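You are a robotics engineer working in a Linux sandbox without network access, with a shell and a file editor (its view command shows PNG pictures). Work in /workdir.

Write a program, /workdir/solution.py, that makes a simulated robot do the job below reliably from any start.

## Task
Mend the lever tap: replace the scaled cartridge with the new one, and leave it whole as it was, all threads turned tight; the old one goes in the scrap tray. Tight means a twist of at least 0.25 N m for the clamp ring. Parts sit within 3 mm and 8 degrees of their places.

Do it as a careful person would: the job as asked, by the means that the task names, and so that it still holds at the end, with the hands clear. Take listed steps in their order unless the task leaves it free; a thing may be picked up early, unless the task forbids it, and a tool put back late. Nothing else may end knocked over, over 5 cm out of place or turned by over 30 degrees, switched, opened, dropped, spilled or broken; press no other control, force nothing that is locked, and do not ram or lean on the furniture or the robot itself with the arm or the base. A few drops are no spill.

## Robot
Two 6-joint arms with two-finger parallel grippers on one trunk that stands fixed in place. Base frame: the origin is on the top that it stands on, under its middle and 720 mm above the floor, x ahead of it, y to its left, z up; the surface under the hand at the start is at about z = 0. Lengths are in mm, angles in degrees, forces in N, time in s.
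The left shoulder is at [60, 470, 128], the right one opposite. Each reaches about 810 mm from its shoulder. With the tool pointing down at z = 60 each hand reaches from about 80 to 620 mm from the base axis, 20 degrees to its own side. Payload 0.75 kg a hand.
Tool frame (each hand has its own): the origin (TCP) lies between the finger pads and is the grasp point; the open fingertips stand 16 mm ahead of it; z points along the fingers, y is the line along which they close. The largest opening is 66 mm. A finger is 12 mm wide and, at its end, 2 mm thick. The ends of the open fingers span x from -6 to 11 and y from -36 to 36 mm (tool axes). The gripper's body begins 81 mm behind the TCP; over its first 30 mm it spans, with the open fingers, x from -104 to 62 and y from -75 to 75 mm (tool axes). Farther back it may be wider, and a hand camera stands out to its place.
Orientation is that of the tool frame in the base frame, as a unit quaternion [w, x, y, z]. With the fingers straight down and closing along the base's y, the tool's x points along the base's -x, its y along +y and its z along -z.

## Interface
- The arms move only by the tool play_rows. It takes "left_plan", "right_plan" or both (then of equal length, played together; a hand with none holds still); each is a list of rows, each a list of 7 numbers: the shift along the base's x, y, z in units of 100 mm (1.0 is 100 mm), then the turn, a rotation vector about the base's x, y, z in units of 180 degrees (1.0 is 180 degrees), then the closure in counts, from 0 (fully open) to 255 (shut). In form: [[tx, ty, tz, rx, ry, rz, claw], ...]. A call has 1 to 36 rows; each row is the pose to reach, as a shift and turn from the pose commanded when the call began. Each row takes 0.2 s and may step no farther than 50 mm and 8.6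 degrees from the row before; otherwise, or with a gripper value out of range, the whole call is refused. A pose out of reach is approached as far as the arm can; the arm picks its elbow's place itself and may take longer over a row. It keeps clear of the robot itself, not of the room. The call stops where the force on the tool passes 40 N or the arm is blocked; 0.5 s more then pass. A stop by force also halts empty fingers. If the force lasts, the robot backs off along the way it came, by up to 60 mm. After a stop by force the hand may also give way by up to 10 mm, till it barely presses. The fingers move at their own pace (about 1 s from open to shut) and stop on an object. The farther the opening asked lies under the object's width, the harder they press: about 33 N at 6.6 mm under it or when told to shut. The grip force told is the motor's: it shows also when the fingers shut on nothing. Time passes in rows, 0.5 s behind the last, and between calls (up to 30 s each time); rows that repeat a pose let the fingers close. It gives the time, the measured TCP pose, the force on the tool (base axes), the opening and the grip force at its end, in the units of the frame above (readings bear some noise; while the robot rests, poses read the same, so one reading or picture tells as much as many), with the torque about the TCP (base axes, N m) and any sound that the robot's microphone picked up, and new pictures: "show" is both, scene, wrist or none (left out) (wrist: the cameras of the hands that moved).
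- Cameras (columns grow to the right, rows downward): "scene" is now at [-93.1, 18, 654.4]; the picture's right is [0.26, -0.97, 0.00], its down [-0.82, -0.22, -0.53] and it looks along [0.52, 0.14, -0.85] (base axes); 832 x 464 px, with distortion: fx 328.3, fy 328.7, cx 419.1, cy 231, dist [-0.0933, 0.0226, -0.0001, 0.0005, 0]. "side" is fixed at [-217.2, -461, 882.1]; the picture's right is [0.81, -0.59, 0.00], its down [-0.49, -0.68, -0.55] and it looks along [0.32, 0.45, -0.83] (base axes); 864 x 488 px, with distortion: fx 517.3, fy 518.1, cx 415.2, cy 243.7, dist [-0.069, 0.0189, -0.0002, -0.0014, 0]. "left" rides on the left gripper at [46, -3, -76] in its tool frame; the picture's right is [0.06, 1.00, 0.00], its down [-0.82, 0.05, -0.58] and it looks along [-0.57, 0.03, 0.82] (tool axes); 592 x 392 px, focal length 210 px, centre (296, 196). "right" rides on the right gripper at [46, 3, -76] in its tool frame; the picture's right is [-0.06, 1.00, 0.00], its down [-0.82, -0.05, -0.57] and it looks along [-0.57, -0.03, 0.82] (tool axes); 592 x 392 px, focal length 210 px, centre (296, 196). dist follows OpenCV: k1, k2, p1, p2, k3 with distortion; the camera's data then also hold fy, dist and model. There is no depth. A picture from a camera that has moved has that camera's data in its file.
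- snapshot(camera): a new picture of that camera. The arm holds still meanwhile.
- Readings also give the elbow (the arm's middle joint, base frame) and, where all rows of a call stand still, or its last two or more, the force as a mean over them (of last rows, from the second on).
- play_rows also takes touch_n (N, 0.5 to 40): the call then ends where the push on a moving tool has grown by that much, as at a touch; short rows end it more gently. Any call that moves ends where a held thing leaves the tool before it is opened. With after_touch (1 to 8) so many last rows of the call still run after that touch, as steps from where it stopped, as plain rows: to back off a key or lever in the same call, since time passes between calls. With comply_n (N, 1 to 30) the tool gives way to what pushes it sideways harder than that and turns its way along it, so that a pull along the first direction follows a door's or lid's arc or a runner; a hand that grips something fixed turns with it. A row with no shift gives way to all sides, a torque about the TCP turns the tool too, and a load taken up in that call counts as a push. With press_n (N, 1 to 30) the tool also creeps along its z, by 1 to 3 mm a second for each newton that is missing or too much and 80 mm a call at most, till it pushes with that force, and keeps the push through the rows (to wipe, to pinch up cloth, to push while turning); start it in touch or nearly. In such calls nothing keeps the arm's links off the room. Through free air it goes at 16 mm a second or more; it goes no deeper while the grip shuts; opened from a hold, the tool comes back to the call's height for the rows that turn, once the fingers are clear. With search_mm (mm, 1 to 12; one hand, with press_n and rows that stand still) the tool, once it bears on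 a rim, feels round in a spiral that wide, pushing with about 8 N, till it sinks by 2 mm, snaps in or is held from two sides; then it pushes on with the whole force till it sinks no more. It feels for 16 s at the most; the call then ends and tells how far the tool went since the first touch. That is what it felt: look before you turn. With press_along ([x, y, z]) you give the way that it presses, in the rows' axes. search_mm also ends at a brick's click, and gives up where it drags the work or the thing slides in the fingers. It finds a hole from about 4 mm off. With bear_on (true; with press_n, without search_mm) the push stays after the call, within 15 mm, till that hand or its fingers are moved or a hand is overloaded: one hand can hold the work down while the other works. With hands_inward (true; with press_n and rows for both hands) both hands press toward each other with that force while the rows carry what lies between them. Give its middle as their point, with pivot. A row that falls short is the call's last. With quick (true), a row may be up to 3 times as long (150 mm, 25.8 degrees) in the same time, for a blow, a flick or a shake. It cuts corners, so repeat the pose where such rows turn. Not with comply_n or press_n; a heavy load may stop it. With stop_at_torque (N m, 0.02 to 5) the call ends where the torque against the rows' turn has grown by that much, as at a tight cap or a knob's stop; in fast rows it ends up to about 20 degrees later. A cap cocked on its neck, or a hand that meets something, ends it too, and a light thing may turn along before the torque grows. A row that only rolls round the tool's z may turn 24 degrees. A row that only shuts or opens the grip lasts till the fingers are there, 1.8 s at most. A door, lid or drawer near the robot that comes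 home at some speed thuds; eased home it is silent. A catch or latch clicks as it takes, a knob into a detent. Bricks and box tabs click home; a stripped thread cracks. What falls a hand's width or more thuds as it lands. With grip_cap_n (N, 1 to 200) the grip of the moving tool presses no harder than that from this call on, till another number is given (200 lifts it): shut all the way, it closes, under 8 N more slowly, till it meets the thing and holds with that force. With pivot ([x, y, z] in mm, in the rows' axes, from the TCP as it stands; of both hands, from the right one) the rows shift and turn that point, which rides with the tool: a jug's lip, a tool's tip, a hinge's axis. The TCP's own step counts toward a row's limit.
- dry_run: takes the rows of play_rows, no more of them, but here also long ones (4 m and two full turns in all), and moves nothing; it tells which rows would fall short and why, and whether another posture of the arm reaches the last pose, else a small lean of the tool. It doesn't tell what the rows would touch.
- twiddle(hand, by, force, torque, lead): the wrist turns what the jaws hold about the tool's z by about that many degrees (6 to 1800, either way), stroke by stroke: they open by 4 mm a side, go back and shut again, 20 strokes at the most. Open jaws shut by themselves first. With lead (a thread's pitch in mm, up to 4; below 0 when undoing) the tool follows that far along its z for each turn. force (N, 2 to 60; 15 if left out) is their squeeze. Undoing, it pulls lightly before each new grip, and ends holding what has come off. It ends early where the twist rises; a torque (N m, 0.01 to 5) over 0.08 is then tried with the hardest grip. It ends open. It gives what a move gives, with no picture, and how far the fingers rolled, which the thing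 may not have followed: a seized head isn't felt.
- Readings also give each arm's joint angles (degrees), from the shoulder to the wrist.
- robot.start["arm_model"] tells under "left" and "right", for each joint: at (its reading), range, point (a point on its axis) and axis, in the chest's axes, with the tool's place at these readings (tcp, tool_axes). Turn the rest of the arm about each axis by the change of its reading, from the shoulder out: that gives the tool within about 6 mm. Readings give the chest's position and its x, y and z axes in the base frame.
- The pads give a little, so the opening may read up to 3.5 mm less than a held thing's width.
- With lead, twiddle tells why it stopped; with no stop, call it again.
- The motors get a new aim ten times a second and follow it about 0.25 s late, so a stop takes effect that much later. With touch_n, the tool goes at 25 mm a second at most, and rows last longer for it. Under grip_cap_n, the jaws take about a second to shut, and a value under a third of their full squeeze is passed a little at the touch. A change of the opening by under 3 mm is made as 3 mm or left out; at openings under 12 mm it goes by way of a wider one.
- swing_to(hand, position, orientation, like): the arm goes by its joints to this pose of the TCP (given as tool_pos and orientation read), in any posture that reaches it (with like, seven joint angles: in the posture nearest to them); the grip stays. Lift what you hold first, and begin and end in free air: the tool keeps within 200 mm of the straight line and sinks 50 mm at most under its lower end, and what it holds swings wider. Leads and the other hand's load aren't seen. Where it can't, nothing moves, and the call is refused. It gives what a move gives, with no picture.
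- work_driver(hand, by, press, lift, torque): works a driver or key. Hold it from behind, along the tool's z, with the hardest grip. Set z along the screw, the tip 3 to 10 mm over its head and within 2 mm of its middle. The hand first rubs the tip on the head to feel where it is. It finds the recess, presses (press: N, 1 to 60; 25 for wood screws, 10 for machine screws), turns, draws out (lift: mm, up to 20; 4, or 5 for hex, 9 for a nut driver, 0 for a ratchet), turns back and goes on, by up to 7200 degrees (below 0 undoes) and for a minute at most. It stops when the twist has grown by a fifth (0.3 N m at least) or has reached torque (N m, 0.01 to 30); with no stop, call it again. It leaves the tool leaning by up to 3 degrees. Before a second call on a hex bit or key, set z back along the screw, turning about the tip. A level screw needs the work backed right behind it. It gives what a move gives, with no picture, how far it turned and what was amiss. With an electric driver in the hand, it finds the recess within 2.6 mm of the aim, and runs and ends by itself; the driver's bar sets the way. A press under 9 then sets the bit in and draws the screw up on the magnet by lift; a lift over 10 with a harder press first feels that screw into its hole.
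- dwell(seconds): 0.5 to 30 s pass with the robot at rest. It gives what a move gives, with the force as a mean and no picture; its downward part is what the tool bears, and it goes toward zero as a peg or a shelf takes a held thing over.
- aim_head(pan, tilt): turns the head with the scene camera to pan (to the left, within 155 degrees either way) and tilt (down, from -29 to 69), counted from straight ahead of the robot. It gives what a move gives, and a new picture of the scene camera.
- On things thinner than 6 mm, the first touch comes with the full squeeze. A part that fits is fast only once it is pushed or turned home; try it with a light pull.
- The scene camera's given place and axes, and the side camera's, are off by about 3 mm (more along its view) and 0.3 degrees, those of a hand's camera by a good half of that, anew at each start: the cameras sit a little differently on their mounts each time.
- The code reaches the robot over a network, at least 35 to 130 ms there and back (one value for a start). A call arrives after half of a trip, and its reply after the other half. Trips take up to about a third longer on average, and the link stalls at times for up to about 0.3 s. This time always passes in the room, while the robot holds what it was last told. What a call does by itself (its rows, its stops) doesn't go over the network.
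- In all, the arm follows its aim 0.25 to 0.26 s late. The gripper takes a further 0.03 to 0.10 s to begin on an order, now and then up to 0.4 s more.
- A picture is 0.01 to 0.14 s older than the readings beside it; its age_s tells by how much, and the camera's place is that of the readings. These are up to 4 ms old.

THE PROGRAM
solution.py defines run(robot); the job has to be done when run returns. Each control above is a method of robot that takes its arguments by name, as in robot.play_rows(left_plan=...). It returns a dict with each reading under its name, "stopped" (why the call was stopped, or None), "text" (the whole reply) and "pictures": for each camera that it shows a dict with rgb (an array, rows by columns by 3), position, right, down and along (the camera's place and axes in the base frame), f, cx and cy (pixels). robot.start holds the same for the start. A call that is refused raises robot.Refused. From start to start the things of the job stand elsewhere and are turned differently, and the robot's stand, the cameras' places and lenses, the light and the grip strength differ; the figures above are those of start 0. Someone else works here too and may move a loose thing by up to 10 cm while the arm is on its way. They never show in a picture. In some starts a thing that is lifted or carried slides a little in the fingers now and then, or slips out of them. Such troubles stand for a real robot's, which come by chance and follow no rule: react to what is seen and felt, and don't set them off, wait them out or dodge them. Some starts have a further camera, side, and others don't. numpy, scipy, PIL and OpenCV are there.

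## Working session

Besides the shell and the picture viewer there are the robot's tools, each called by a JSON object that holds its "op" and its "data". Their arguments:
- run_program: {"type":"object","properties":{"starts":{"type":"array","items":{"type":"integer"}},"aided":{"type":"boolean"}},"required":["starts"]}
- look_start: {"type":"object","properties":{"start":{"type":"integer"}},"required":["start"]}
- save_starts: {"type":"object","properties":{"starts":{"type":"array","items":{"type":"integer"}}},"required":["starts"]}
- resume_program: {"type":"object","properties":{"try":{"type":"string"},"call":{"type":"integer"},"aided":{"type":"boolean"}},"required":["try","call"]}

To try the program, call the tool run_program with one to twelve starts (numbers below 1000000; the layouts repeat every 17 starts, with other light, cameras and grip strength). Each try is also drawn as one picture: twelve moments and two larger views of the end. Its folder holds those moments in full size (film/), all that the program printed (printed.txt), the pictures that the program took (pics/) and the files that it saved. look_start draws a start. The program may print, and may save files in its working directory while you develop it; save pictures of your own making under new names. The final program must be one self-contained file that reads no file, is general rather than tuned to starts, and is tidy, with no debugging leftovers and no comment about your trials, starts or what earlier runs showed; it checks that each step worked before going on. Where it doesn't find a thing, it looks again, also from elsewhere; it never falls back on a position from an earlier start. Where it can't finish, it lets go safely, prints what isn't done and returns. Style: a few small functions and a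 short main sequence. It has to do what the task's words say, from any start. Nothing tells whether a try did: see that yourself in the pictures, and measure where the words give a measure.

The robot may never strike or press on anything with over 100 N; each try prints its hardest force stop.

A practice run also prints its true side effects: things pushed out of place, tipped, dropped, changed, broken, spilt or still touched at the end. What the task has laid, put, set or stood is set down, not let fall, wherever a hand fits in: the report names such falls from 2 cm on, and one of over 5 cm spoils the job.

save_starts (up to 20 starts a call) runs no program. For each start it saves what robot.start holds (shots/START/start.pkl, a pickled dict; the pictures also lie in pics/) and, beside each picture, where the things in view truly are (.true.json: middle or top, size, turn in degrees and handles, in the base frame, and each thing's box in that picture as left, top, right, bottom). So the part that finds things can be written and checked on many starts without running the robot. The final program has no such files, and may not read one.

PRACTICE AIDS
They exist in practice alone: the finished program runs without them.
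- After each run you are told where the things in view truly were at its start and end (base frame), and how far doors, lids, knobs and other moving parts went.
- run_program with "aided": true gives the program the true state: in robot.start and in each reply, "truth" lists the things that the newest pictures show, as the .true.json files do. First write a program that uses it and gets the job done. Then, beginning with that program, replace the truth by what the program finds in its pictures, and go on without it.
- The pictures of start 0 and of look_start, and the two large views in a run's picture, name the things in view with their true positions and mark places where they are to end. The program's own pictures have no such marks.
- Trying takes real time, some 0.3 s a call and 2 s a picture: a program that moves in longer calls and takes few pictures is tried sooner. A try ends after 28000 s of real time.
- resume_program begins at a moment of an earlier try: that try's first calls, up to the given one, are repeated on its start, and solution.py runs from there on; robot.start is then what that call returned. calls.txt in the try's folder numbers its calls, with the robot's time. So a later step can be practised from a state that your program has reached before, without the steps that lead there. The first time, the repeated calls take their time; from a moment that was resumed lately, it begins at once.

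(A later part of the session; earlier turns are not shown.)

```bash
def wiggle(arm, radius):
    """Feel for a hole in a spiral, keeping the push."""
    start, shares = arm.pose(), np.arange(1, 33) / 32
    steps = (radius * np.minimum(1, 1.15 * shares))[:, None] * heading(4 * 360 * shares)
    arm.follow([start.moved(step) for step in [*steps, steps[-1] / 2, 0 * UP]])


def sink(arm, depth):
    """Lower the hand to a height with a light push, wiggling where it sticks; True if it got there."""
    told, radius = arm.pose().at[2], 1.0
    while radius < 3.6:
        before = arm.pose().at[2]
        aim = max(before - 5.5, depth - 3)
        arm.rise(aim - told)
        told, now = aim, arm.pose().at[2]
        stuck = now > before - 1.2
        note('sink', now - depth, told - depth, arm.pose().at - arm.tap.at, arm.read('ft_force'))  # DEV
        if now < depth + (2.2 if stuck else 0.7):
            break
        if stuck:
            wiggle(arm, radius)
            radius += 0.8
    arm.rise(arm.pose().at[2] - told - 1.5)
    return arm.pose().at[2] < depth + 2.7


def insert(job, arm, depth):
    """Carry what is held to the tap and lower it till its foot is at depth."""
    part = arm.part

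    def tool(height):
        own = 0.0 if part.lever else tap_yaw(arm) - yaw_of(arm.held.inverse().axes)
        place = arm.tap.level(arm.tap.at[2] + height)
        return (place if part.lever else Pose(place.at).turned(own)) @ arm.held.inverse()

    clear = part.entry + 10 if part.height > 50 else 151
    job.travel(arm, tool(clear))
    for _ in range(3):
        see_held(arm)
        arm.settle(tool(clear), 1.5)
        arm.settle(tool(part.entry + 7), 0.8, pace=6)
        arm.settle(tool(part.entry + 3.5), 0.45, pace=2)
        note('entry', part.name, tool(part.entry + 3.5).to(arm.pose()))  # DEV
        if sink(arm, tool(depth).at[2]):
            return
        arm.move(tool(clear), pace=4)
    raise Trouble(f"the {part.name} does not go in")


def let_go(arm, part):
    """Open the fingers and draw them straight up from a part in the tap."""
    arm.grip(part.width + 20)
    arm.move(arm.pose().level(hover(arm, part).at[2]), pace=8)


def aim_at(arm, part, pose):
    """Take the tap's axis and height from a part that is seated in it."""
    arm.tap = Pose(pose.at - part.seat * UP, arm.tap.axes)


# ---------------------------------------------------------------- the steps

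def pull_off(job, part):
    """Pull the handle or the dome cover off, and leave it on the table."""
    arm = job.right
    place = inspect(job, arm, part)
    if not place:
        return find(job, arm, part)
    aim_at(arm, part, place)
    grasp(arm, part, place, tap_yaw(arm))
    start = arm.pose()
    arm.move(start.level(start.at[2] + 158 - part.seat), pace=5)
    note('pull', part.name, arm.pose().at - start.at, arm.read('opening'), arm.read('ft_force'))  # DEV
    if arm.pose().at[2] < start.at[2] + 15:
        raise Trouble(f"the {part.name} does not come off")
    park(job, arm)


def stroke_start(arm, place, middle):
    """The yaw near middle at which the fingers lie along the ring's flats."""
    middle += yaw_of(arm.tap.axes)
    return middle + wrap(yaw_of(place.axes) - middle, 60)


def regrip(arm, ring, place, yaw):
    """Open, turn back and take the ring by its flats again."""
    arm.grip(54)
    goal = ring.grasp(place, yaw)
    arm.move(goal.moved(1.5 * UP), goal, pace=4)
    arm.settle(goal, 1.0, pace=4)
    if abs(arm.grip(0) - ring.width) > 2:
        raise Trouble("the fingers missed the clamp ring's flats")


def unscrew_ring(job):
    arm, ring = job.right, job.ring
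    place = inspect(job, arm, ring)
    if not place:
        return find(job, arm, ring)
    yaw = stroke_start(arm, place, -45)
    arm.settle(ring.grasp(place, yaw).level(arm.pose().at[2]), 1.5, pace=25)
    for _ in range(16):
        regrip(arm, ring, place, yaw)
        end = Pose(arm.pose().at + STROKE_LEAD * UP, upright(yaw + STROKE))
        arm.move(end, end.moved(6 * UP), pace=2)
        place = place.moved(STROKE_LEAD * UP)
        note('undo', end.at - arm.tap.at, end.to(arm.pose()), arm.read('opening'))  # DEV
        if arm.pose().at[2] > end.at[2] + 3:
            arm.part, arm.held = ring, ring.grasp(place, yaw).inverse() @ place
            arm.move(arm.pose().level(arm.tap.at[2] + 176), pace=5)
            return park(job, arm)
    raise Trouble("the clamp ring does not come off")


def find_tray(job, arm):
    for station in ([150, 230], [200, 140], [110, 330]):
        job.travel(arm, Pose([*(job.tray.at[:2] if job.tray else station), 166], upright(arm.easy_yaw)), 4)
        score, tray = search(arm.look(), tray_edges, arm.pose().at * [1, 1, 0], 125, range(-90, 90, 10))
        note('tray', score, tray.at, yaw_of(tray.axes))  # DEV
        job.tray = tray if score > SEEN else None
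        if job.tray:
            return tray
    raise Trouble("the scrap tray is not to be seen")


def scrap_old(job):
    """Lift the old cartridge out and stand it in the scrap tray."""
    arm, old = job.left, job.old
    place = inspect(job, arm, old)
    if not place:
        raise Trouble("the old cartridge is not in the tap")
    grasp(arm, old, place, tap_yaw(arm))
    arm.move(arm.pose().moved(45 * UP), pace=4)
    set_down(job, arm, find_tray(job, arm).level(TRAY_FLOOR))
    arm.rise(30, pace=10)
    score, tray = search(arm.look(), tray_edges, job.tray.at, 25, [yaw_of(job.tray.axes)])
    note('tray', score, tray.at, old.pose.at)  # DEV
    job.rest(arm)


def fit_cartridge(job):
    arm, new = job.right, job.new
    arm.grip(FULL_OPENING)
    job.travel(arm, hover(arm, new), 1.2)
    score, rim = locate(arm.look(), rim_edges, arm.tap, [1.5, 1.5, 1.5, 0.01, 0.01, 0.01])
    note('rim', score, rim.at - arm.tap.at)  # DEV
    if score > SEEN:
        arm.tap = rim
    pick_up(job, arm, new)
    insert(job, arm, new.seat)
    let_go(arm, new)
    pose = inspect(job, arm, new)
    if not pose or abs(pose.at[2] - seated(arm, new).at[2]) > 2.5:
        raise Trouble("the new cartridge is not seated")
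    arm.tap = Pose([*pose.at[:2], arm.tap.at[2]], arm.tap.axes)


STROKE, STROKE_LEAD = 120.0, 0.5
THREAD_START = 100.5
TIGHT = 0.55    # N m as the wrist reads it, its own friction included


def snug(arm):
    """Turn on by small steps till the twist shows that the ring is tight."""
    for _ in range(7):
        arm.follow([arm.pose().turned(-0.8)])
        note('snug', arm.read('torque'), yaw_of(arm.pose().axes))  # DEV
        if arm.read("torque")[2] > TIGHT:
            return True
    return False


def screw_ring(job):
    arm, ring = job.right, job.ring
    pick_up(job, arm, ring)
    insert(job, arm, THREAD_START)
    place = arm.tap.level(arm.tap.at[2] + THREAD_START)
    for _ in range(14):
        start = arm.pose()
        end = Pose(start.at - STROKE_LEAD * UP, upright(yaw_of(start.axes) - STROKE))
        if not arm.move(end, swing=2.0, stop_at_torque=0.4) and snug(arm):
            break
        note('screw', arm.pose().at - arm.tap.at, yaw_of(arm.pose().axes), arm.read('torque'), arm.read('opening'))  # DEV
        place = Pose([*arm.pose().at[:2], max(place.at[2] - STROKE_LEAD, seated(arm, ring).at[2])])
        place = place.turned(yaw_of(arm.pose().axes))
        regrip(arm, ring, place, stroke_start(arm, place, 75))
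    else:
        raise Trouble("the clamp ring does not get tight")
    let_go(arm, ring)
    pose = inspect(job, arm, ring)
    if not pose or pose.at[2] > seated(arm, ring).at[2] + 1.5:
        raise Trouble("the clamp ring is not screwed down")
    aim_at(arm, ring, pose)


def press_home(job, arm, part, pose, opening):
    """Press on a part with the fingertips till it snaps in."""
    goal = Pose(pose.at + (part.top + 16 + 4) * UP + 4 * heading(tap_yaw(arm)), upright(tap_yaw(arm)))
    arm.grip(opening)
    arm.settle(goal, 0.8)
    pushed = 10 * arm.rise(-10)
    while pushed and "snap" not in job.rig.sounds and arm.read("ft_force")[2] < 37 and pushed < 60:
        pushed = (pushed + 3) * arm.rise(-3, pace=1.5)
        note('press', pushed, arm.pose().at - pose.at, arm.read('ft_force'), job.rig.sounds)  # DEV
    arm.move(arm.pose().moved((pushed + 12) * UP), pace=5)


def push_on(job, part, opening):
    """Put the dome cover or the handle back on."""
    arm = job.right
    pick_up(job, arm, part)
    job.rig.sounds = ""
    insert(job, arm, part.seat + 1)
    let_go(arm, part)
    pose = inspect(job, arm, part)
    if not pose or pose.at[2] > seated(arm, part).at[2] + 3:
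        raise Trouble(f"the {part.name} does not sit straight")
    press_home(job, arm, part, pose, opening)
    pose = inspect(job, arm, part)
    if "snap" not in job.rig.sounds or not pose:
        raise Trouble(f"the {part.name} did not snap in")
    aim_at(arm, part, pose)


def back_off(job):
    """Put down or let go of whatever the hands hold, and lift them clear."""
    for arm in (job.left, job.right):
        arm.grip(FULL_OPENING)
        if arm.pose().at[2] < 180:
            arm.move(within_reach(arm, arm.pose().level(184)), pace=8)


def attempt(job, step):
    """Do a step, beginning it anew where something goes wrong."""
    for _ in range(1):
        try:
            return step()
        except Trouble as trouble:
            failure = trouble
            note('TROUBLE', trouble)  # DEV
            back_off(job)
    raise failure


def run(robot):
    job = Job(robot)
    steps = [
        ("find the tap", lambda: survey(job)),
        ("clear the left hand", lambda: job.rest(job.left)),
        ("sight the tap with the right hand", lambda: calibrate(job, job.right, [(arc(19.4, 147.5, -60, 240), ANY)], 195)),
        ("pull the handle off", lambda: pull_off(job, job.handle)),
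        ("pull the dome cover off", lambda: pull_off(job, job.dome)),
        ("unscrew the clamp ring", lambda: unscrew_ring(job)),
        ("clear the right hand", lambda: job.rest(job.right)),
        ("sight the tap with the left hand", lambda: calibrate(job, job.left, rim_edges(None), 176)),
        ("scrap the old cartridge", lambda: scrap_old(job)),
        ("fit the new cartridge", lambda: fit_cartridge(job)),
        ("screw the clamp ring tight", lambda: screw_ring(job)),
        ("press the dome cover on", lambda: push_on(job, job.dome, 29)),
        ("press the handle on", lambda: push_on(job, job.handle, 13)),
        ("take the hands away", lambda: job.rest(job.right)),
    ]
    for done, (name, step) in enumerate(steps):
        mark(job, name)  # DEV
        try:
            attempt(job, step)
        except Trouble as trouble:
            print(f"Stopped: {trouble}. Not done: {', '.join(name for name, _ in steps[done:])}.")
            return
    print("The tap is mended.")
E
python3 - <<'E'
s=open('/workdir/parts.py').read()
s=s.replace("period=0, ahead=4.0, fitted=None):\n        self.name, self.height = name, height","period=0, ahead=4.0, fitted=None, lever=0, top=0):\n        self.name, self.height, self.lever, self.top = name, height, lever, top")
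s=s.replace("40.5, period=360)","40.5, period=360, lever=90, top=26.5)").replace("2.5, 47.5)","2.5, 47.5, top=19)")
open('/workdir/parts.py','w').write(s)
E
cat > devhooks.py <<'E'
import pickle as _pickle, builtins as _b, os as _os, copy as _copy
import numpy as _np
_np.set_printoptions(precision=1,suppress=True,linewidth=200)
_S=dict(n=0,pic=0,rig=None)
def _f(a):
    if isinstance(a,(float,_np.floating)): return '%.2f'%a
    if isinstance(a,_np.ndarray): return '%.1f'%a if a.ndim==0 else '['+' '.join('%.1f'%q for q in a.ravel())+']'
    return str(a)
def note(*a): print('#%d'%_S['n'],*map(_f,a))
def _extra(o):
    K=('time_s','left_','right_','left joints','right joints','chest','head pan','stops so')
    return ' | '.join(l.replace('the force on the tool changed by as much as was asked','touch').split('; the commanded')[0] for l in o['text'].split('\n') if not l.startswith(K) and l.strip())[:260]
def trace(arm):
    e=_extra(arm.rig.reply);p=arm.pose()
    with open('trace.txt','a') as f: print(_S['n'],arm.side[0],_f(p.at),_f(_np.degrees(p.axes[:2,2])),_f(arm.yaw(p.axes)),'F',_f(arm.read('ft_force')),'Tz %.2f'%arm.read('torque')[2],'o',arm.read('opening'),arm.read('grasp_force'),e,file=f)
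    if e and 'touch' not in e and 'torque grew' not in e: note('  >>',_f(p.at),e)
def keep(arm,view):
    v=_copy.copy(view);v.rgb=view.rgb.astype('uint8');v.slopes=None
    d=dict(rgb=v.rgb,pose=(v.pose.at,v.pose.axes),tool=(v.tool.at,v.tool.axes),stated=(v.stated.at,v.stated.axes),joints=v.joints,opening=v.opening,focal=v.focal,centre=v.centre,offsets=arm.offsets,mount=arm.mount,side=arm.side,tap=arm.tap and (arm.tap.at,arm.tap.axes),held=arm.part and (arm.part.name,arm.held.at,arm.held.axes))
    _pickle.dump(d,open('v%03d.pkl'%_S['n'],'wb'))
def mark(job,name):
    if not isinstance(job.rig.robot,_Count): job.rig.robot=_Count(job.rig.robot)
    note('==',name)
class _Count:
    def __init__(s,r): s.r=r;s.Refused=r.Refused;s.start=r.start
    def __getattr__(s,name):
        f=getattr(s.r,name)
        def g(**kw):
            o=f(**kw);_S['n']+=1;return o
        return g
E
cat > build.py <<'E'
import sys,re
final=len(sys.argv)>1
s=''.join(re.sub(r'^from \w+ import \*\n','\n',open(f'/workdir/{f}.py').read()) for f in ('core','parts','arm','job'))
if final: s=''.join(l for l in s.splitlines(True) if '# DEV' not in l)
else: s=open('/workdir/devhooks.py').read()+s
open('/workdir/solution.py','w').write(s)
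E
python3 build.py; cat > tools/t_plan.py <<'E'
import sys,pickle,json,time,os;sys.path.insert(0,'/workdir');os.chdir('/workdir/tmp')
from solution import *
class X: Refused=Exception
T=[]
for s in range(17):
    x=X();x.start=d=pickle.load(open(f'/workdir/shots/{s}/start.pkl','rb'));v=View(d['pictures']['scene']);job=Job(x)
    t={q['name']:q for c in ('scene','side') for q in json.load(open(f'/workdir/shots/{s}/pics/000_{c}.true.json'))['things']}
    job.left.tap=job.right.tap=Pose(t['dome cover']['centre']).level(0);job.bare=bare_table(v);job.new.pose=Pose(t['new cartridge']['centre']).level(0)
    im=v.colours(v.project(TABLE)).clip(0,255)[...,::-1].astype('uint8').copy();im[job.bare==0]//=2
    print(s,end=' ')
    for p in job.parts[:3]:
        p.pose=job.parking(job.right,p);c=((p.pose.at-TABLE[0,0])/2).astype(int);cv2.circle(im,(c[1],c[0]),11,(255,0,255),2)
        if p.lever: cv2.line(im,(c[1],c[0]),(c[1]-47,c[0]),(255,0,255),4)
    y=job.best_yaw(job.right,job.new,job.new.pose);print([job.right.reaches(job.new.grasp(job.new.pose,y).level(z)) for z in (55,124,184)])
    T.append(cv2.resize(im[::-1,::-1][:,150:],None,fx=.75,fy=.75,interpolation=cv2.INTER_AREA))
T+=[0*T[0]]
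cv2.imwrite('/workdir/tmp/a.png',np.vstack([np.hstack(T[k:k+6]) for k in range(0,18,6)]))
E
python3 tools/t_plan.py | tr '\n' ' ' | sed 's/#0 //g; s/parking //g; s/\] \([0-9]* handle\)/]\n\1/g; s/ 0.0\]/]/g'
```

```text
0 handle [260.0 -140.0] 36.36 dome cover [-10.0 -170.0] 38.00 clamp ring [230.0 -310.0] 35.83 yaw new cartridge 90.00 20.00 [np.True_, np.True_, np.True_]
1 handle [-40.0 -190.0] 35.68 dome cover [260.0 -140.0] 36.04 clamp ring [200.0 -290.0] 39.24 yaw new cartridge -45.00 13.83 [np.True_, np.True_, np.True_]
2 handle [240.0 -220.0] 37.93 dome cover [-60.0 -200.0] 37.30 clamp ring [50.0 -260.0] 36.13 yaw new cartridge 60.00 19.10 [np.True_, np.True_, np.True_]
3 handle [40.0 -170.0] 38.00 dome cover [320.0 -210.0] 34.87 clamp ring [270.0 -280.0] 37.67 yaw new cartridge 45.00 16.66 [np.True_, np.True_, np.True_]
4 handle [40.0 -170.0] 38.00 dome cover [270.0 -280.0] 36.34 clamp ring [230.0 -360.0] 36.34 yaw new cartridge 105.00 -0.25 [np.True_, np.True_, np.True_]
5 handle [260.0 -420.0] 37.87 dome cover [-20.0 -160.0] 29.24 clamp ring [-20.0 -310.0] 34.96 yaw new cartridge 90.00 20.00 [np.True_, np.True_, np.True_]
6 handle [250.0 -300.0] 37.61 dome cover [100.0 -280.0] 34.85 clamp ring [-10.0 -270.0] 33.51 yaw new cartridge 90.00 20.00 [np.True_, np.True_, np.True_]
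7 handle [40.0 -170.0] 38.00 dome cover [320.0 -170.0] 35.10 clamp ring [300.0 -250.0] 34.83 yaw new cartridge 75.00 17.73 [np.True_, np.True_, np.True_]
8 handle [-50.0 -160.0] 35.70 dome cover [260.0 -190.0] 40.30 clamp ring [200.0 -250.0] 35.00 yaw new cartridge 90.00 20.00 [np.True_, np.True_, np.True_]
9 handle [260.0 -130.0] 37.11 dome cover [-30.0 -170.0] 39.97 clamp ring [190.0 -280.0] 34.84 yaw new cartridge 90.00 20.00 [np.True_, np.True_, np.True_]
10 handle [30.0 -180.0] 37.05 dome cover [250.0 -370.0] 35.06 clamp ring [310.0 -430.0] 35.00 yaw new cartridge 0.00 4.30 [np.True_, np.True_, np.True_]
11 handle [-10.0 -170.0] 38.00 dome cover [290.0 -130.0] 35.93 clamp ring [220.0 -310.0] 34.64 yaw new cartridge 90.00 20.00 [np.True_, np.True_, np.True_]
12 handle [50.0 -210.0] 35.73 dome cover [250.0 -270.0] 37.16 clamp ring [220.0 -350.0] 37.46 yaw new cartridge 180.00 4.96 [np.True_, np.True_, np.True_]
13 handle [260.0 -100.0] 42.00 dome cover [-10.0 -170.0] 38.00 clamp ring [200.0 -260.0] 40.02 yaw new cartridge 60.00 18.95 [np.True_, np.True_, np.True_]
14 handle [320.0 -140.0] 39.54 dome cover [40.0 -170.0] 38.00 clamp ring [250.0 -290.0] 34.84 yaw new cartridge 90.00 20.00 [np.True_, np.True_, np.True_]
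15 handle [40.0 -170.0] 38.00 dome cover [320.0 -180.0] 38.13 clamp ring [340.0 -270.0] 35.19 yaw new cartridge 90.00 20.00 [np.True_, np.True_, np.True_]
16 handle [-10.0 -190.0] 38.00 dome cover [250.0 -390.0] 38.20 clamp ring [310.0 -450.0] 35.00 yaw new cartridge 150.00 11.81 [np.True_, np.True_, np.True_] 
```

View /workdir/tmp/a.png

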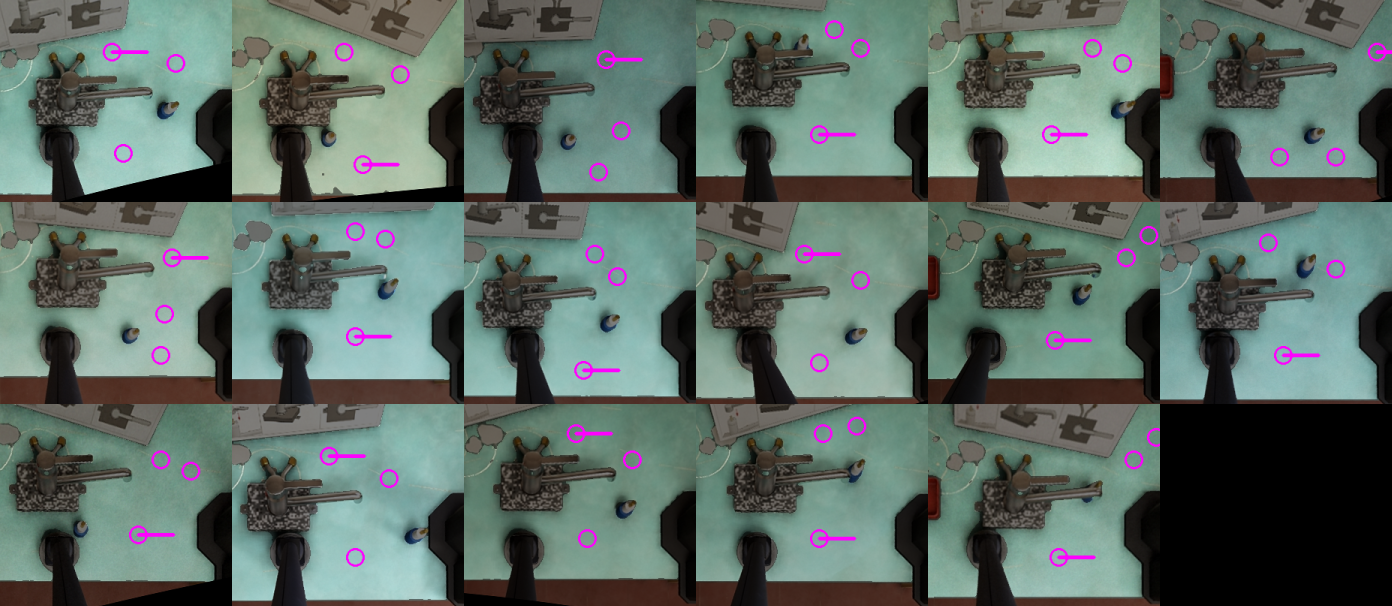

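```bash
cd /workdir && wc -l core.py parts.py arm.py job.py devhooks.py build.py && cat core.py parts.py
```

```text
  265 core.py
  105 parts.py
  182 arm.py
  582 job.py
   30 devhooks.py
    6 build.py
 1170 total
import cv2
import numpy as np
from scipy.ndimage import gaussian_filter1d
from scipy.spatial.transform import Rotation

UP = np.array([0.0, 0.0, 1.0])
DOWN = np.diag([-1.0, 1.0, -1.0])


class Trouble(Exception):
    """A step of the job did not work."""


# ---------------------------------------------------------------- geometry

def turn(rotvec):
    return Rotation.from_rotvec(rotvec, degrees=True).as_matrix()


def rotvec(matrix):
    return Rotation.from_matrix(matrix).as_rotvec(degrees=True)


def upright(yaw):
    """The tool's axes with the fingers straight down, turned by yaw."""
    return turn(yaw * UP) @ DOWN


def yaw_of(axes):
    return np.degrees(np.arctan2(-axes[0, 1], axes[1, 1]))


def tilt_of(axes):
    return np.degrees(np.arccos(np.clip(axes[2, 2], -1, 1)))


def wrap(angle, period=360.0):
    return (angle + period / 2) % period - period / 2


def heading(angle):
    angle = np.radians(angle)
    return np.stack([np.cos(angle), np.sin(angle), 0 * angle], -1)


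def apart(a, b):
    """The level distance between two places."""
    return np.hypot(*np.moveaxis(np.subtract(a, b)[..., :2], -1, 0))


def grid(xs, ys, z=0.0):
    return np.stack(np.meshgrid(xs, ys, [z], indexing="ij"), -1)[:, :, 0].astype(float)


class Pose:
    """A place and its axes (columns)."""

    def __init__(self, at, axes=np.eye(3)):
        self.at, self.axes = np.array(at, float), np.array(axes, float)

    def __matmul__(self, other):
        if isinstance(other, Pose):
            return Pose(self @ other.at, self.axes @ other.axes)
        return np.asarray(other, float) @ self.axes.T + self.at

    def inverse(self):
        return Pose(-self.axes.T @ self.at, self.axes.T)

    def moved(self, step):
        """Shifted by step[:3] and turned about its own place by step[3:]."""
        return Pose(self.at + step[:3], turn(step[3:]) @ self.axes if len(step) > 3 else self.axes)

    def turned(self, yaw):
        return self.moved(np.r_[0, 0, 0, yaw * UP])

    def level(self, z):
        return Pose([*self.at[:2], z], self.axes)

    def to(self, other):
        return np.r_[other.at - self.at, rotvec(other.axes @ self.axes.T)]


class Chain:
    """Kinematics of one arm's six moving joints."""
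    MOVING = [0, 1, 3, 4, 5, 6]

    def __init__(self, model, chest):
        self.home, self.limits, axes, points = (
            np.array(model[key], float)[self.MOVING] for key in ("at", "range", "axis", "point"))
        self.axes = axes / np.linalg.norm(axes, axis=1, keepdims=True)
        self.points = points + chest
        self.tool = Pose(np.add(model["tcp"], chest), turn(rotvec(np.transpose(model["tool_axes"]))))

    def forward(self, joints):
        """The tool's pose and its Jacobian (mm and degrees per degree)."""
        link, axes, points = Pose([0, 0, 0]), [], []
        for axis, point, bend in zip(self.axes, self.points, turn(self.axes * (joints - self.home)[:, None])):
            axes.append(link.axes @ axis)
            points.append(link @ point)
            link = link @ Pose(point - bend @ point, bend)
        tool = link @ self.tool
        return tool, np.c_[np.radians(np.cross(axes, tool.at - points)), axes].T

    def solve(self, goal, joints):
        """The joint angles for a pose, from a guess nearby; None if there are none."""
        for _ in range(40):
            tool, jacobian = self.forward(joints)
            miss = tool.to(goal)
            if np.abs(miss).max() < 0.01:
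                return joints
            step = np.linalg.lstsq(jacobian, miss, rcond=1e-4)[0]
            joints = joints + step / max(1.0, np.abs(step).max() / 25)
        return None


# ---------------------------------------------------------------- pictures

class View:
    """A picture with its lens and the pose of its camera."""

    def __init__(self, picture):
        self.rgb = np.asarray(picture["rgb"], np.float32)
        axes = np.transpose([picture["right"], picture["down"], picture["along"]])
        self.pose = Pose(picture["position"], turn(rotvec(axes)))
        self.focal = np.array([picture["f"], picture.get("fy", picture["f"])])
        self.centre = np.array([picture["cx"], picture["cy"]]) - 0.5
        self.dist = np.array(picture.get("dist", np.zeros(5)), float)
        smooth = cv2.GaussianBlur(self.rgb, (0, 0), 0.7)
        self.slopes = [np.gradient(smooth, axis=axis) for axis in (1, 0)]

    def project(self, points, pose=None):
        local = (pose or self.pose).inverse() @ points
        x, y = np.moveaxis(local[..., :2] / np.maximum(local[..., 2:], 1.0), -1, 0)
        k1, k2, p1, p2, k3 = self.dist
        r2 = x * x + y * y
        radial = 1 + r2 * (k1 + r2 * (k2 + r2 * k3))
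        bent = np.stack([x * radial + 2 * p1 * x * y + p2 * (r2 + 2 * x * x),
                         y * radial + 2 * p2 * x * y + p1 * (r2 + 2 * y * y)], -1)
        return bent * self.focal + self.centre

    def colours(self, pixels):
        """The colours at a 2-D array of pixel places; black outside the picture."""
        return cv2.remap(self.rgb, pixels.astype(np.float32), None, cv2.INTER_CUBIC)

    def inside(self, pixels, margin=2):
        return ((pixels > margin) & (pixels < np.array(self.rgb.shape[1::-1]) - 1 - margin)).all(-1)


# A cue says how the colour changes across an edge, going outward: weights of
# red, green and blue, scaled so that 1 is a faint edge. ANY takes every change.
ONTO_TABLE = np.array([-1.0, 1.0, 0.0]) / 4
OFF_DARK = np.array([1.0, 1.0, 1.0]) / 20
OFF_BRASS = np.array([-1.0, 0.0, 1.0]) / 5
OFF_BLUE = np.array([0.0, 1.0, -1.0]) / 4
OFF_RED = np.array([-1.0, 1.0, 0.0]) / 12
ANY = None
STEP = 0.25


def normals_of(pixels):
    along = np.gradient(pixels, axis=0)
    return along[:, ::-1] * [-1, 1] / (np.linalg.norm(along, axis=1, keepdims=True) + 1e-9)


def strength_of(slope, cue):
    return np.linalg.norm(slope, axis=-1) / 12 if cue is None else np.maximum(slope @ cue, 0)


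def likeness(view, outline, place, shifts=np.zeros((1, 2))):
    """How well the picture's edges run along an outline, up to 1, for each shift in pixels."""
    scores = []
    for edge, cue in outline:
        pixels = view.project(place @ edge)
        nx, ny = normals_of(pixels).T[..., None]
        spots = (pixels + shifts[:, None]).astype(np.float32)
        gx, gy = (cv2.remap(slope, spots, None, cv2.INTER_LINEAR) for slope in view.slopes)
        across, along = strength_of(gx * nx + gy * ny, cue) ** 2, strength_of(gx * ny - gy * nx, cue) ** 2
        scores.append((across - along) / (across + along + 0.3))
    return np.hstack(scores).mean(1)


def scan(view, edges, guesses, span, step):
    """For each guess, the best level shift within span mm, as (likeness, pose); the best first."""
    offsets, found = grid(*[np.arange(-span, span + 0.1, step)] * 2).reshape(-1, 3), []
    for guess in guesses:
        outline = edges(guess.inverse() @ view.pose.at)
        middle = guess @ outline[0][0].mean(0)
        if view.inside(view.project(middle)):
            scores = likeness(view, outline, guess, view.project(middle + offsets) - view.project(middle))
            found.append((scores.max(), guess.moved(offsets[scores.argmax()])))
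    return sorted(found, key=lambda entry: -entry[0])


def measure(model, x, spread, reach):
    """Edge strengths across a model's outlines, and how each parameter shifts those."""
    strokes, across, strength = model(x), np.arange(-reach, reach + STEP / 2, STEP), []
    normals = [normals_of(pixels) for _, pixels, _ in strokes]
    for (view, pixels, cue), normal in zip(strokes, normals):
        colours = view.colours(pixels[:, None] + across[:, None] * normal[:, None])
        slope = gaussian_filter1d(colours, 0.6 / STEP, axis=1, order=1) / STEP
        strength.append(strength_of(slope, cue) * view.inside(pixels)[:, None])
    flat = lambda found: np.vstack([pixels for _, pixels, _ in found])
    shifts = [((flat(model(x + 0.01 * step)) - flat(strokes)) * np.vstack(normals)).sum(1) * 100
              for step in np.diag(spread)]
    return np.vstack(strength), np.transpose(shifts)


def best_guess(strength, shifts, reach):
    """The parameters (in spreads) that lay the outlines on most edges, by a narrowing search."""
    random = np.random.default_rng(0)
    rows = np.arange(len(strength))
    soft = strength ** 2 / (1 + strength ** 2)
    guesses, width = np.zeros((1, shifts.shape[1])), 1.0
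    sway = np.sqrt((shifts ** 2).sum(1).mean())
    for _ in range(7):
        blurred = gaussian_filter1d(soft, max(0.5, 0.2 * width * sway) / STEP, axis=1, mode="constant")
        guesses = np.repeat(guesses, 1500 // len(guesses), axis=0)
        guesses = guesses + width * random.normal(size=guesses.shape)
        places = np.clip((guesses @ shifts.T + reach) / STEP + 0.5, 0, soft.shape[1] - 1).astype(int)
        score = blurred[rows, places].mean(1) * np.exp(-0.01 * (guesses ** 2).sum(1))
        guesses, width = guesses[np.argsort(-score)[:15]], width * 0.55
    return guesses[0]


def fit(model, spread, reach=0.0):
    """The parameters that lay a model's outlines on the edges in its pictures.

    model(x) lists strokes (view, pixels, cue), each running anticlockwise round its thing;
    x is near zero, within about spread. With a reach (pixels) a wide search comes first.
    """
    spread = np.array(spread, float)
    x = np.zeros(len(spread))
    if reach:
        x = best_guess(*measure(model, x, spread, reach), reach)
    for window in (2.0, 1.0):
        strength, shifts = measure(model, x * spread, spread, 5.0)
        across, rows, step = np.arange(-5.0, 5.1, STEP), np.arange(len(strength)), np.zeros(len(x))
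        peaks = np.zeros_like(strength)
        peaks[:, 1:-1] = (strength[:, 1:-1] >= strength[:, :-2]) & (strength[:, 1:-1] > strength[:, 2:])
        peaks *= strength ** 2 / (1 + strength ** 2)
        for _ in range(8):
            near = peaks * np.exp(-0.5 * ((across - (shifts @ step)[:, None]) / window) ** 2)
            pick = np.clip(near.argmax(1), 1, len(across) - 2)
            low, top, high = (strength[rows, pick + k] for k in (-1, 0, 1))
            found = across[pick] + STEP * np.clip(0.5 * (high - low) / (2 * top - low - high + 1e-9), -1, 1)
            miss = found - shifts @ step
            weight = near[rows, pick] / (1 + (miss / (0.5 * window)) ** 2) / 0.6 ** 2
            step = np.linalg.solve(shifts.T * weight @ shifts + np.eye(len(x)), shifts.T * weight @ found - x)
        x = x + step
    return x * spread


def locate(view, edges, guess, spread, frame=None):
    """The pose near guess whose edges lie on the picture's, as (likeness, pose).

    spread bounds the shifts along and the turns about the axes of frame (or of guess).
    """
    frame, found = frame or guess, []
    for reach in (0.0, 22.0):
        outline, local = edges(guess.inverse() @ view.pose.at), frame.inverse() @ guess
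        placed = lambda x: frame @ Pose(x[:3], turn(x[3:])) @ local
        pose = placed(fit(lambda x: [(view, view.project(placed(x) @ edge), cue) for edge, cue in outline],
                          spread, reach))
        found.append((likeness(view, outline, pose)[0], pose))
    return max(found, key=lambda entry: entry[0])
from core import *

# ---------------------------------------------------------------- shapes (mm)

RIM = 103.0
TRAY_FLOOR = 4.0


def line(a, b, count):
    return np.linspace(a, b, count)


def arc(radius, height, start=0.0, end=360.0, count=40):
    """Points on a level circle, anticlockwise seen from above."""
    return radius * heading(start + (np.arange(count) + 0.5) * (end - start) / count) + height * UP


def facing(eye, radius, height, half, count=24):
    """The part of a level circle that is nearest to the eye, or with half below 0 farthest."""
    middle = np.degrees(np.arctan2(eye[1], eye[0])) + (180 if half < 0 else 0)
    return arc(radius, height, middle - abs(half), middle + abs(half), count)


def box_edges(eye, x, y, top, cue):
    """The outline of a box on the table: the foot of each side that faces the eye, else its top."""
    corners, edges = np.array([[x, -y, top], [x, y, top], [-x, y, top], [-x, -y, top]], float), []
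    for a, b in zip(corners, np.roll(corners, -1, axis=0)):
        faces_eye = np.cross(b - a, UP) @ (eye - a) > 0
        edges.append((line(0.94 * a + 0.06 * b, 0.06 * a + 0.94 * b, 24) * [1, 1, not faces_eye], cue))
    return edges


def plate_edges(eye):
    return box_edges(eye, 60, 80, 19.5, ONTO_TABLE)


def tap_edges(eye):
    spout = [line([12, -170, 84], [12, -85, 66], 16), line([-12, -85, 66], [-12, -170, 84], 16)]
    return plate_edges(eye) + [(edge, ANY) for edge in spout]


def tray_edges(eye):
    return box_edges(eye, 50, 65, 27, OFF_RED)


def rim_edges(eye):
    return [(arc(24.25, RIM), ANY), (arc(19.9, RIM), ANY)]


def neck_edges(eye):
    return [(facing(eye, 12, 51.2, 150, 30), ANY), (facing(eye, 12, 28.3, 60, 10), ANY),
            (facing(eye, 4.3, 73.8, -70, 10), ANY)]


def cartridge_edges(eye):
    return neck_edges(eye) + [(facing(eye, 17.5, 28.3, 80), ANY), (facing(eye, 17.5, 0, 70), ANY)]


def hexagon_edges(eye):
    corners = arc(20.78, 19.3, -30, 390, 7)
    return [(arc(12.3, 19.3), ANY)] + [(line(0.9 * a + 0.1 * b, 0.1 * a + 0.9 * b, 8), ANY)
                                       for a, b in zip(corners, corners[1:])]


def ring_edges(eye):
    return hexagon_edges(eye) + [(facing(eye, 19.7, 0, 60, 16), ANY)]


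def dome_edges(eye):
    return [(arc(20.8, 19), ANY), (arc(12.5, 19, count=30), ANY), (facing(eye, 24.25, 13.4, 70, 16), ANY),
            (facing(eye, 24.25, 0, 60, 16), ANY)]


def handle_edges(eye):
    return [(arc(19.4, 24.5, -60, 240), ANY), (facing(eye, 21, 0, 70, 16), ANY),
            (line([7.6, -80, 28.2], [7.6, -25, 24], 16), ANY), (line([-7.6, -25, 24], [-7.6, -80, 28.2], 16), ANY)]


class Part:
    """A part of the tap. Its frame lies at its foot, with the tap's axes when it is fitted."""

    def __init__(self, name, edges, height, seat, entry, tips, width, period=0, ahead=4.0, fitted=None, lever=0, top=0):
        self.name, self.height, self.lever, self.top = name, height, lever, top
        self.edges, self.fitted_edges = edges, fitted or edges
        self.seat = seat        # the height of its foot in the tap
        self.entry = entry      # the height of its foot where it first meets what guides it
        self.tips = tips        # the height of the fingertips over its foot when it is held
        self.width = width      # the opening when it is held
        self.period = period    # the turn after which it looks the same; 0 if it is round
        self.ahead = ahead      # where its axis lies between the pads, along the tool's x
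        self.pose = None        # where it was last seen on the table

    def grasp(self, place, yaw):
        return Pose(place.at + (self.tips + 16) * UP + self.ahead * heading(yaw), upright(yaw))

    def spread(self, shift):
        return [shift, shift, 1.5, 0.01, 0.01, 4 if self.period else 0.01]


def tap_parts():
    return (Part("handle", handle_edges, 32, 123, 141, 2.0, 40.5, period=360, lever=90, top=26.5),
            Part("dome cover", dome_edges, 19, RIM, 115.5, 2.5, 47.5, top=19),
            Part("clamp ring", ring_edges, 19.3, 96, 118.5, 9.8, 35.4, period=60, ahead=0.0, fitted=hexagon_edges),
            Part("old cartridge", cartridge_edges, 74, 67, RIM, 39, 22.5, fitted=neck_edges),
            Part("new cartridge", cartridge_edges, 74, 67, RIM, 39, 22.5, fitted=neck_edges))
```

```bash
cd /workdir && cat arm.py devhooks.py build.py
```

```text
from parts import *

# ---------------------------------------------------------------- the robot

FULL_OPENING = 66.0
# Degrees that each joint lags: by friction, by the arm's weight, and by the hand's lopsided weight.
DEAD_BAND = np.array([0.12, 0.5, 0.25, 0.07, 0.07, 0.2])
SAG = np.array([0.0, -0.8, -0.5, 0.0, 0.0, 0.0])
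DROOP = np.array([0.0, 0.04, 0.05, 0.3, 0.3, 0.0])


class Rig:
    """The robot, its newest reply and the sounds that it has heard."""

    def __init__(self, robot):
        self.robot, self.reply, self.sounds = robot, robot.start, ""

    def call(self, control, **arguments):
        try:
            self.reply = getattr(self.robot, control)(**arguments)
        except self.robot.Refused as refusal:
            raise Trouble(f"the robot refused: {refusal}") from None
        self.sounds += "".join(text for text in self.reply["text"].splitlines() if text.startswith("heard"))
        return self.reply

    def look(self, camera):
        return View(self.robot.snapshot(camera=camera)["pictures"][camera])


class Arm:
    """One arm. Its poses are true ones, as far as its calibration knows them."""

    def __init__(self, rig, side):
        self.rig, self.side = rig, side
        self.chain = Chain(rig.reply["arm_model"][side], np.array(rig.reply["chest position"]))
        self.shoulder = self.chain.points[0]
        self.easy_yaw = -90.0 * np.sign(self.shoulder[1])
        self.offsets = np.zeros(6)      # the true joint angles less the read ones
        self.mount = np.zeros(3)        # the true place of the camera less the stated one, in tool axes
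        self.slack = np.zeros(6)        # where each joint stands in its dead band, -1 to 1
        self.claw = 0.0
        self.tap = None                 # the tap's pose as this arm sees it
        self.part = self.held = None    # what it holds, and the pose of that in the tool's frame

    def read(self, name):
        return np.array(self.rig.reply[f"{self.side}_{name}"], float)

    def read_joints(self):
        """The joint angles, made finer by the reading of the tool's pose."""
        angles = self.read("joint angles")[Chain.MOVING]
        axes = Rotation.from_quat(np.roll(self.read("orientation"), -1)).as_matrix()
        solved = self.chain.solve(Pose(self.read("tool_pos"), axes), angles)
        return angles if solved is None else solved

    def pose(self):
        return self.chain.forward(self.read_joints() + self.offsets)[0]

    def yaw(self, axes):
        return self.easy_yaw + wrap(yaw_of(axes) - self.easy_yaw)

    def reaches(self, pose):
        joints = self.chain.solve(pose, self.read_joints())
        low, high = self.chain.limits.T
        return joints is not None and np.all((joints > low + [3, 3, 14, 3, 3, 3]) & (joints < high - 3))

    def look(self):
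        """A picture from the hand; its tool and pose are the true ones of hand and camera."""
        view = self.rig.look(self.side)
        view.joints, view.stated, view.opening = self.read_joints(), view.pose, float(self.read("opening"))
        view.tool, view.pose = self.camera(view, self.offsets)
        keep(self, view)  # DEV
        return view

    def camera(self, view, offsets):
        tool = self.chain.forward(view.joints + offsets)[0]
        camera = tool @ self.chain.forward(view.joints)[0].inverse() @ view.stated
        return tool, camera.moved(tool.axes @ self.mount)

    def play(self, steps, **options):
        """Play rows of shifts (mm) and turns (degrees); True if they ran to their end."""
        steps = np.array(steps, float)
        rows = np.c_[steps[:, :3] / 100, steps[:, 3:] / 180, np.full(len(steps), self.claw)]
        reply = self.rig.call("play_rows", **{f"{self.side}_plan": rows.tolist()}, **options)
        trace(self)  # DEV
        if self.part and self.read("opening") < self.part.width - 8:
            name, self.part = self.part.name, None
            raise Trouble(f"the {name} slipped out of the fingers")
        return not reply["stopped"]

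    def command(self, joints):
        """The pose that has to be commanded for the joints to truly stand so."""
        tool, jacobian = self.chain.forward(joints)
        droop = np.cross(tool.axes[:, 0], UP) @ jacobian[3:] * DROOP
        return self.chain.forward(joints - self.offsets + self.slack * DEAD_BAND + SAG + droop)[0]

    def follow(self, path, **options):
        """Pass through poses, one a row. A push that the hand now exerts stays."""
        joints, steps = self.read_joints() + self.offsets, []
        start = self.command(joints)
        for pose in path:
            ahead = self.chain.solve(pose, joints)
            if ahead is None:
                raise Trouble(f"the {self.side} hand cannot reach {pose.at.round()}")
            self.slack, joints = np.clip(self.slack + (ahead - joints) / 0.08, -1, 1), ahead
            steps.append(start.to(self.command(joints)))
        return self.play(steps + steps[-1:], **options)

    def move(self, *goals, pace=25.0, swing=6.5, **options):
        """Go straight from pose to pose, by at most pace mm and swing degrees a row."""
        path, start = [], self.pose()
        for goal in goals:
            step = start.to(goal)
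            count = int(max(np.linalg.norm(step[:3]) / pace, np.linalg.norm(step[3:]) / swing)) + 1
            path += [start.moved(step * k / count) for k in range(1, count + 1)]
            start = goal
        return all(self.follow(path[first:first + 35], **options) for first in range(0, len(path), 35))

    def rise(self, height, pace=2.0):
        return self.move(self.pose().moved(height * UP), pace=pace)

    def settle(self, goal, within, pace=8.0):
        """Go to a pose in free air and correct till the hand rests within so many mm of it."""
        for attempt in range(10):
            miss = self.pose().to(goal)
            error = max(np.hypot(*miss[:2]), abs(miss[2]) / 1.5, np.linalg.norm(miss[3:]) / 1.5)
            if error < within * (1 + 0.15 * attempt):
                return
            if not self.move(goal, pace=pace):
                break
        raise Trouble(f"the {self.side} hand did not get to {goal.at.round()}")

    def grip(self, opening):
        self.part = None
        self.claw = 255 * (1 - min(opening / FULL_OPENING, 1))
        self.play(np.zeros((3, 6)))
        return float(self.read("opening"))


# ---------------------------------------------------------------- calibration

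# The corners of a fingertip as the hand's camera sees them, in tool axes (y: which side).
FINGER = np.array([[18.2, 1, -13.3], [9.0, 1, 16.0], [-1.1, 1, 16.1], [-4.7, 1, -7.0]])
JOINT_SPREAD = np.array([0.8, 0.8, 1.2, 2.2, 2.2, 1.5])


def finger_edges(opening):
    edges = []
    for side in (1, -1):
        corners = FINGER * [1, side * opening / 2, 1]
        for a, b, share in zip(corners, corners[1:], ((0.5, 0.93), (0.15, 0.85), (0.08, 0.6))):
            edges.append(line(a + share[0] * (b - a), a + share[1] * (b - a), 10)[::side])
    return edges


def fit_mount(arm, views):
    """Find the camera's true place on the hand from the fingers in its pictures."""
    def fingers(x):
        return [(view, view.project(view.tool @ edge, view.pose.moved(view.tool.axes @ x)), OFF_DARK)
                for view in views for edge in finger_edges(view.opening)]

    arm.mount = arm.mount + fit(fingers, [1.5, 1.5, 2], 9)


def fit_joints(arm, views, top):
    """Find the joints' offsets and the tap's pose from its plate and top; gives the likeness."""
    def placed(x):
        return arm.tap.moved(np.r_[x[6:8], 0, 0, 0, x[8]])

    def strokes(x):
        cameras = [arm.camera(view, arm.offsets + x[:6])[1] for view in views]
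        return [(view, view.project(placed(x) @ edge, camera), cue)
                for view, camera, outline in zip(views, cameras, outlines) for edge, cue in outline]

    spread, x = np.r_[JOINT_SPREAD, 2.5, 2.5, 0.7], np.zeros(9)
    for edges, scale, reach in (([], 1, 35), ([], 0.5, 18), (top, 0.3, 12), (top, 1, 0)):
        outlines = [plate_edges(placed(x).inverse() @ view.pose.at) + edges for view in views]
        x = x + fit(lambda y: strokes(x + y), scale * spread, reach)
    arm.offsets, arm.tap = arm.offsets + x[:6], placed(x)
    for view in views:
        view.tool, view.pose = arm.camera(view, arm.offsets)
    note('cal', arm.side, arm.mount, arm.offsets, arm.tap.at, [[round(float(likeness(v, o, arm.tap)[0]), 2) for o in (oo[:4], oo[4:])] for v, oo in zip(views, outlines)])  # DEV
    return np.mean([likeness(view, outline, arm.tap) for view, outline in zip(views, outlines)])
import pickle as _pickle, builtins as _b, os as _os, copy as _copy
import numpy as _np
_np.set_printoptions(precision=1,suppress=True,linewidth=200)
_S=dict(n=0,pic=0,rig=None)
def _f(a):
    if isinstance(a,(float,_np.floating)): return '%.2f'%a
    if isinstance(a,_np.ndarray): return '%.1f'%a if a.ndim==0 else '['+' '.join('%.1f'%q for q in a.ravel())+']'
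    return str(a)
def note(*a): print('#%d'%_S['n'],*map(_f,a))
def _extra(o):
    K=('time_s','left_','right_','left joints','right joints','chest','head pan','stops so')
    return ' | '.join(l.replace('the force on the tool changed by as much as was asked','touch').split('; the commanded')[0] for l in o['text'].split('\n') if not l.startswith(K) and l.strip())[:260]
def trace(arm):
    e=_extra(arm.rig.reply);p=arm.pose()
    with open('trace.txt','a') as f: print(_S['n'],arm.side[0],_f(p.at),_f(_np.degrees(p.axes[:2,2])),_f(arm.yaw(p.axes)),'F',_f(arm.read('ft_force')),'Tz %.2f'%arm.read('torque')[2],'o',arm.read('opening'),arm.read('grasp_force'),e,file=f)
    if e and 'touch' not in e and 'torque grew' not in e: note('  >>',_f(p.at),e)
def keep(arm,view):
    v=_copy.copy(view);v.rgb=view.rgb.astype('uint8');v.slopes=None
    d=dict(rgb=v.rgb,pose=(v.pose.at,v.pose.axes),tool=(v.tool.at,v.tool.axes),stated=(v.stated.at,v.stated.axes),joints=v.joints,opening=v.opening,focal=v.focal,centre=v.centre,offsets=arm.offsets,mount=arm.mount,side=arm.side,tap=arm.tap and (arm.tap.at,arm.tap.axes),held=arm.part and (arm.part.name,arm.held.at,arm.held.axes))
    _pickle.dump(d,open('v%03d.pkl'%_S['n'],'wb'))
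def mark(job,name):
    if not isinstance(job.rig.robot,_Count): job.rig.robot=_Count(job.rig.robot)
    note('==',name)
class _Count:
    def __init__(s,r): s.r=r;s.Refused=r.Refused;s.start=r.start
    def __getattr__(s,name):
        f=getattr(s.r,name)
        def g(**kw):
            o=f(**kw);_S['n']+=1;return o
        return g
import sys,re
final=len(sys.argv)>1
s=''.join(re.sub(r'^from \w+ import \*\n','\n',open(f'/workdir/{f}.py').read()) for f in ('core','parts','arm','job'))
if final: s=''.join(l for l in s.splitlines(True) if '# DEV' not in l)
else: s=open('/workdir/devhooks.py').read()+s
open('/workdir/solution.py','w').write(s)
```

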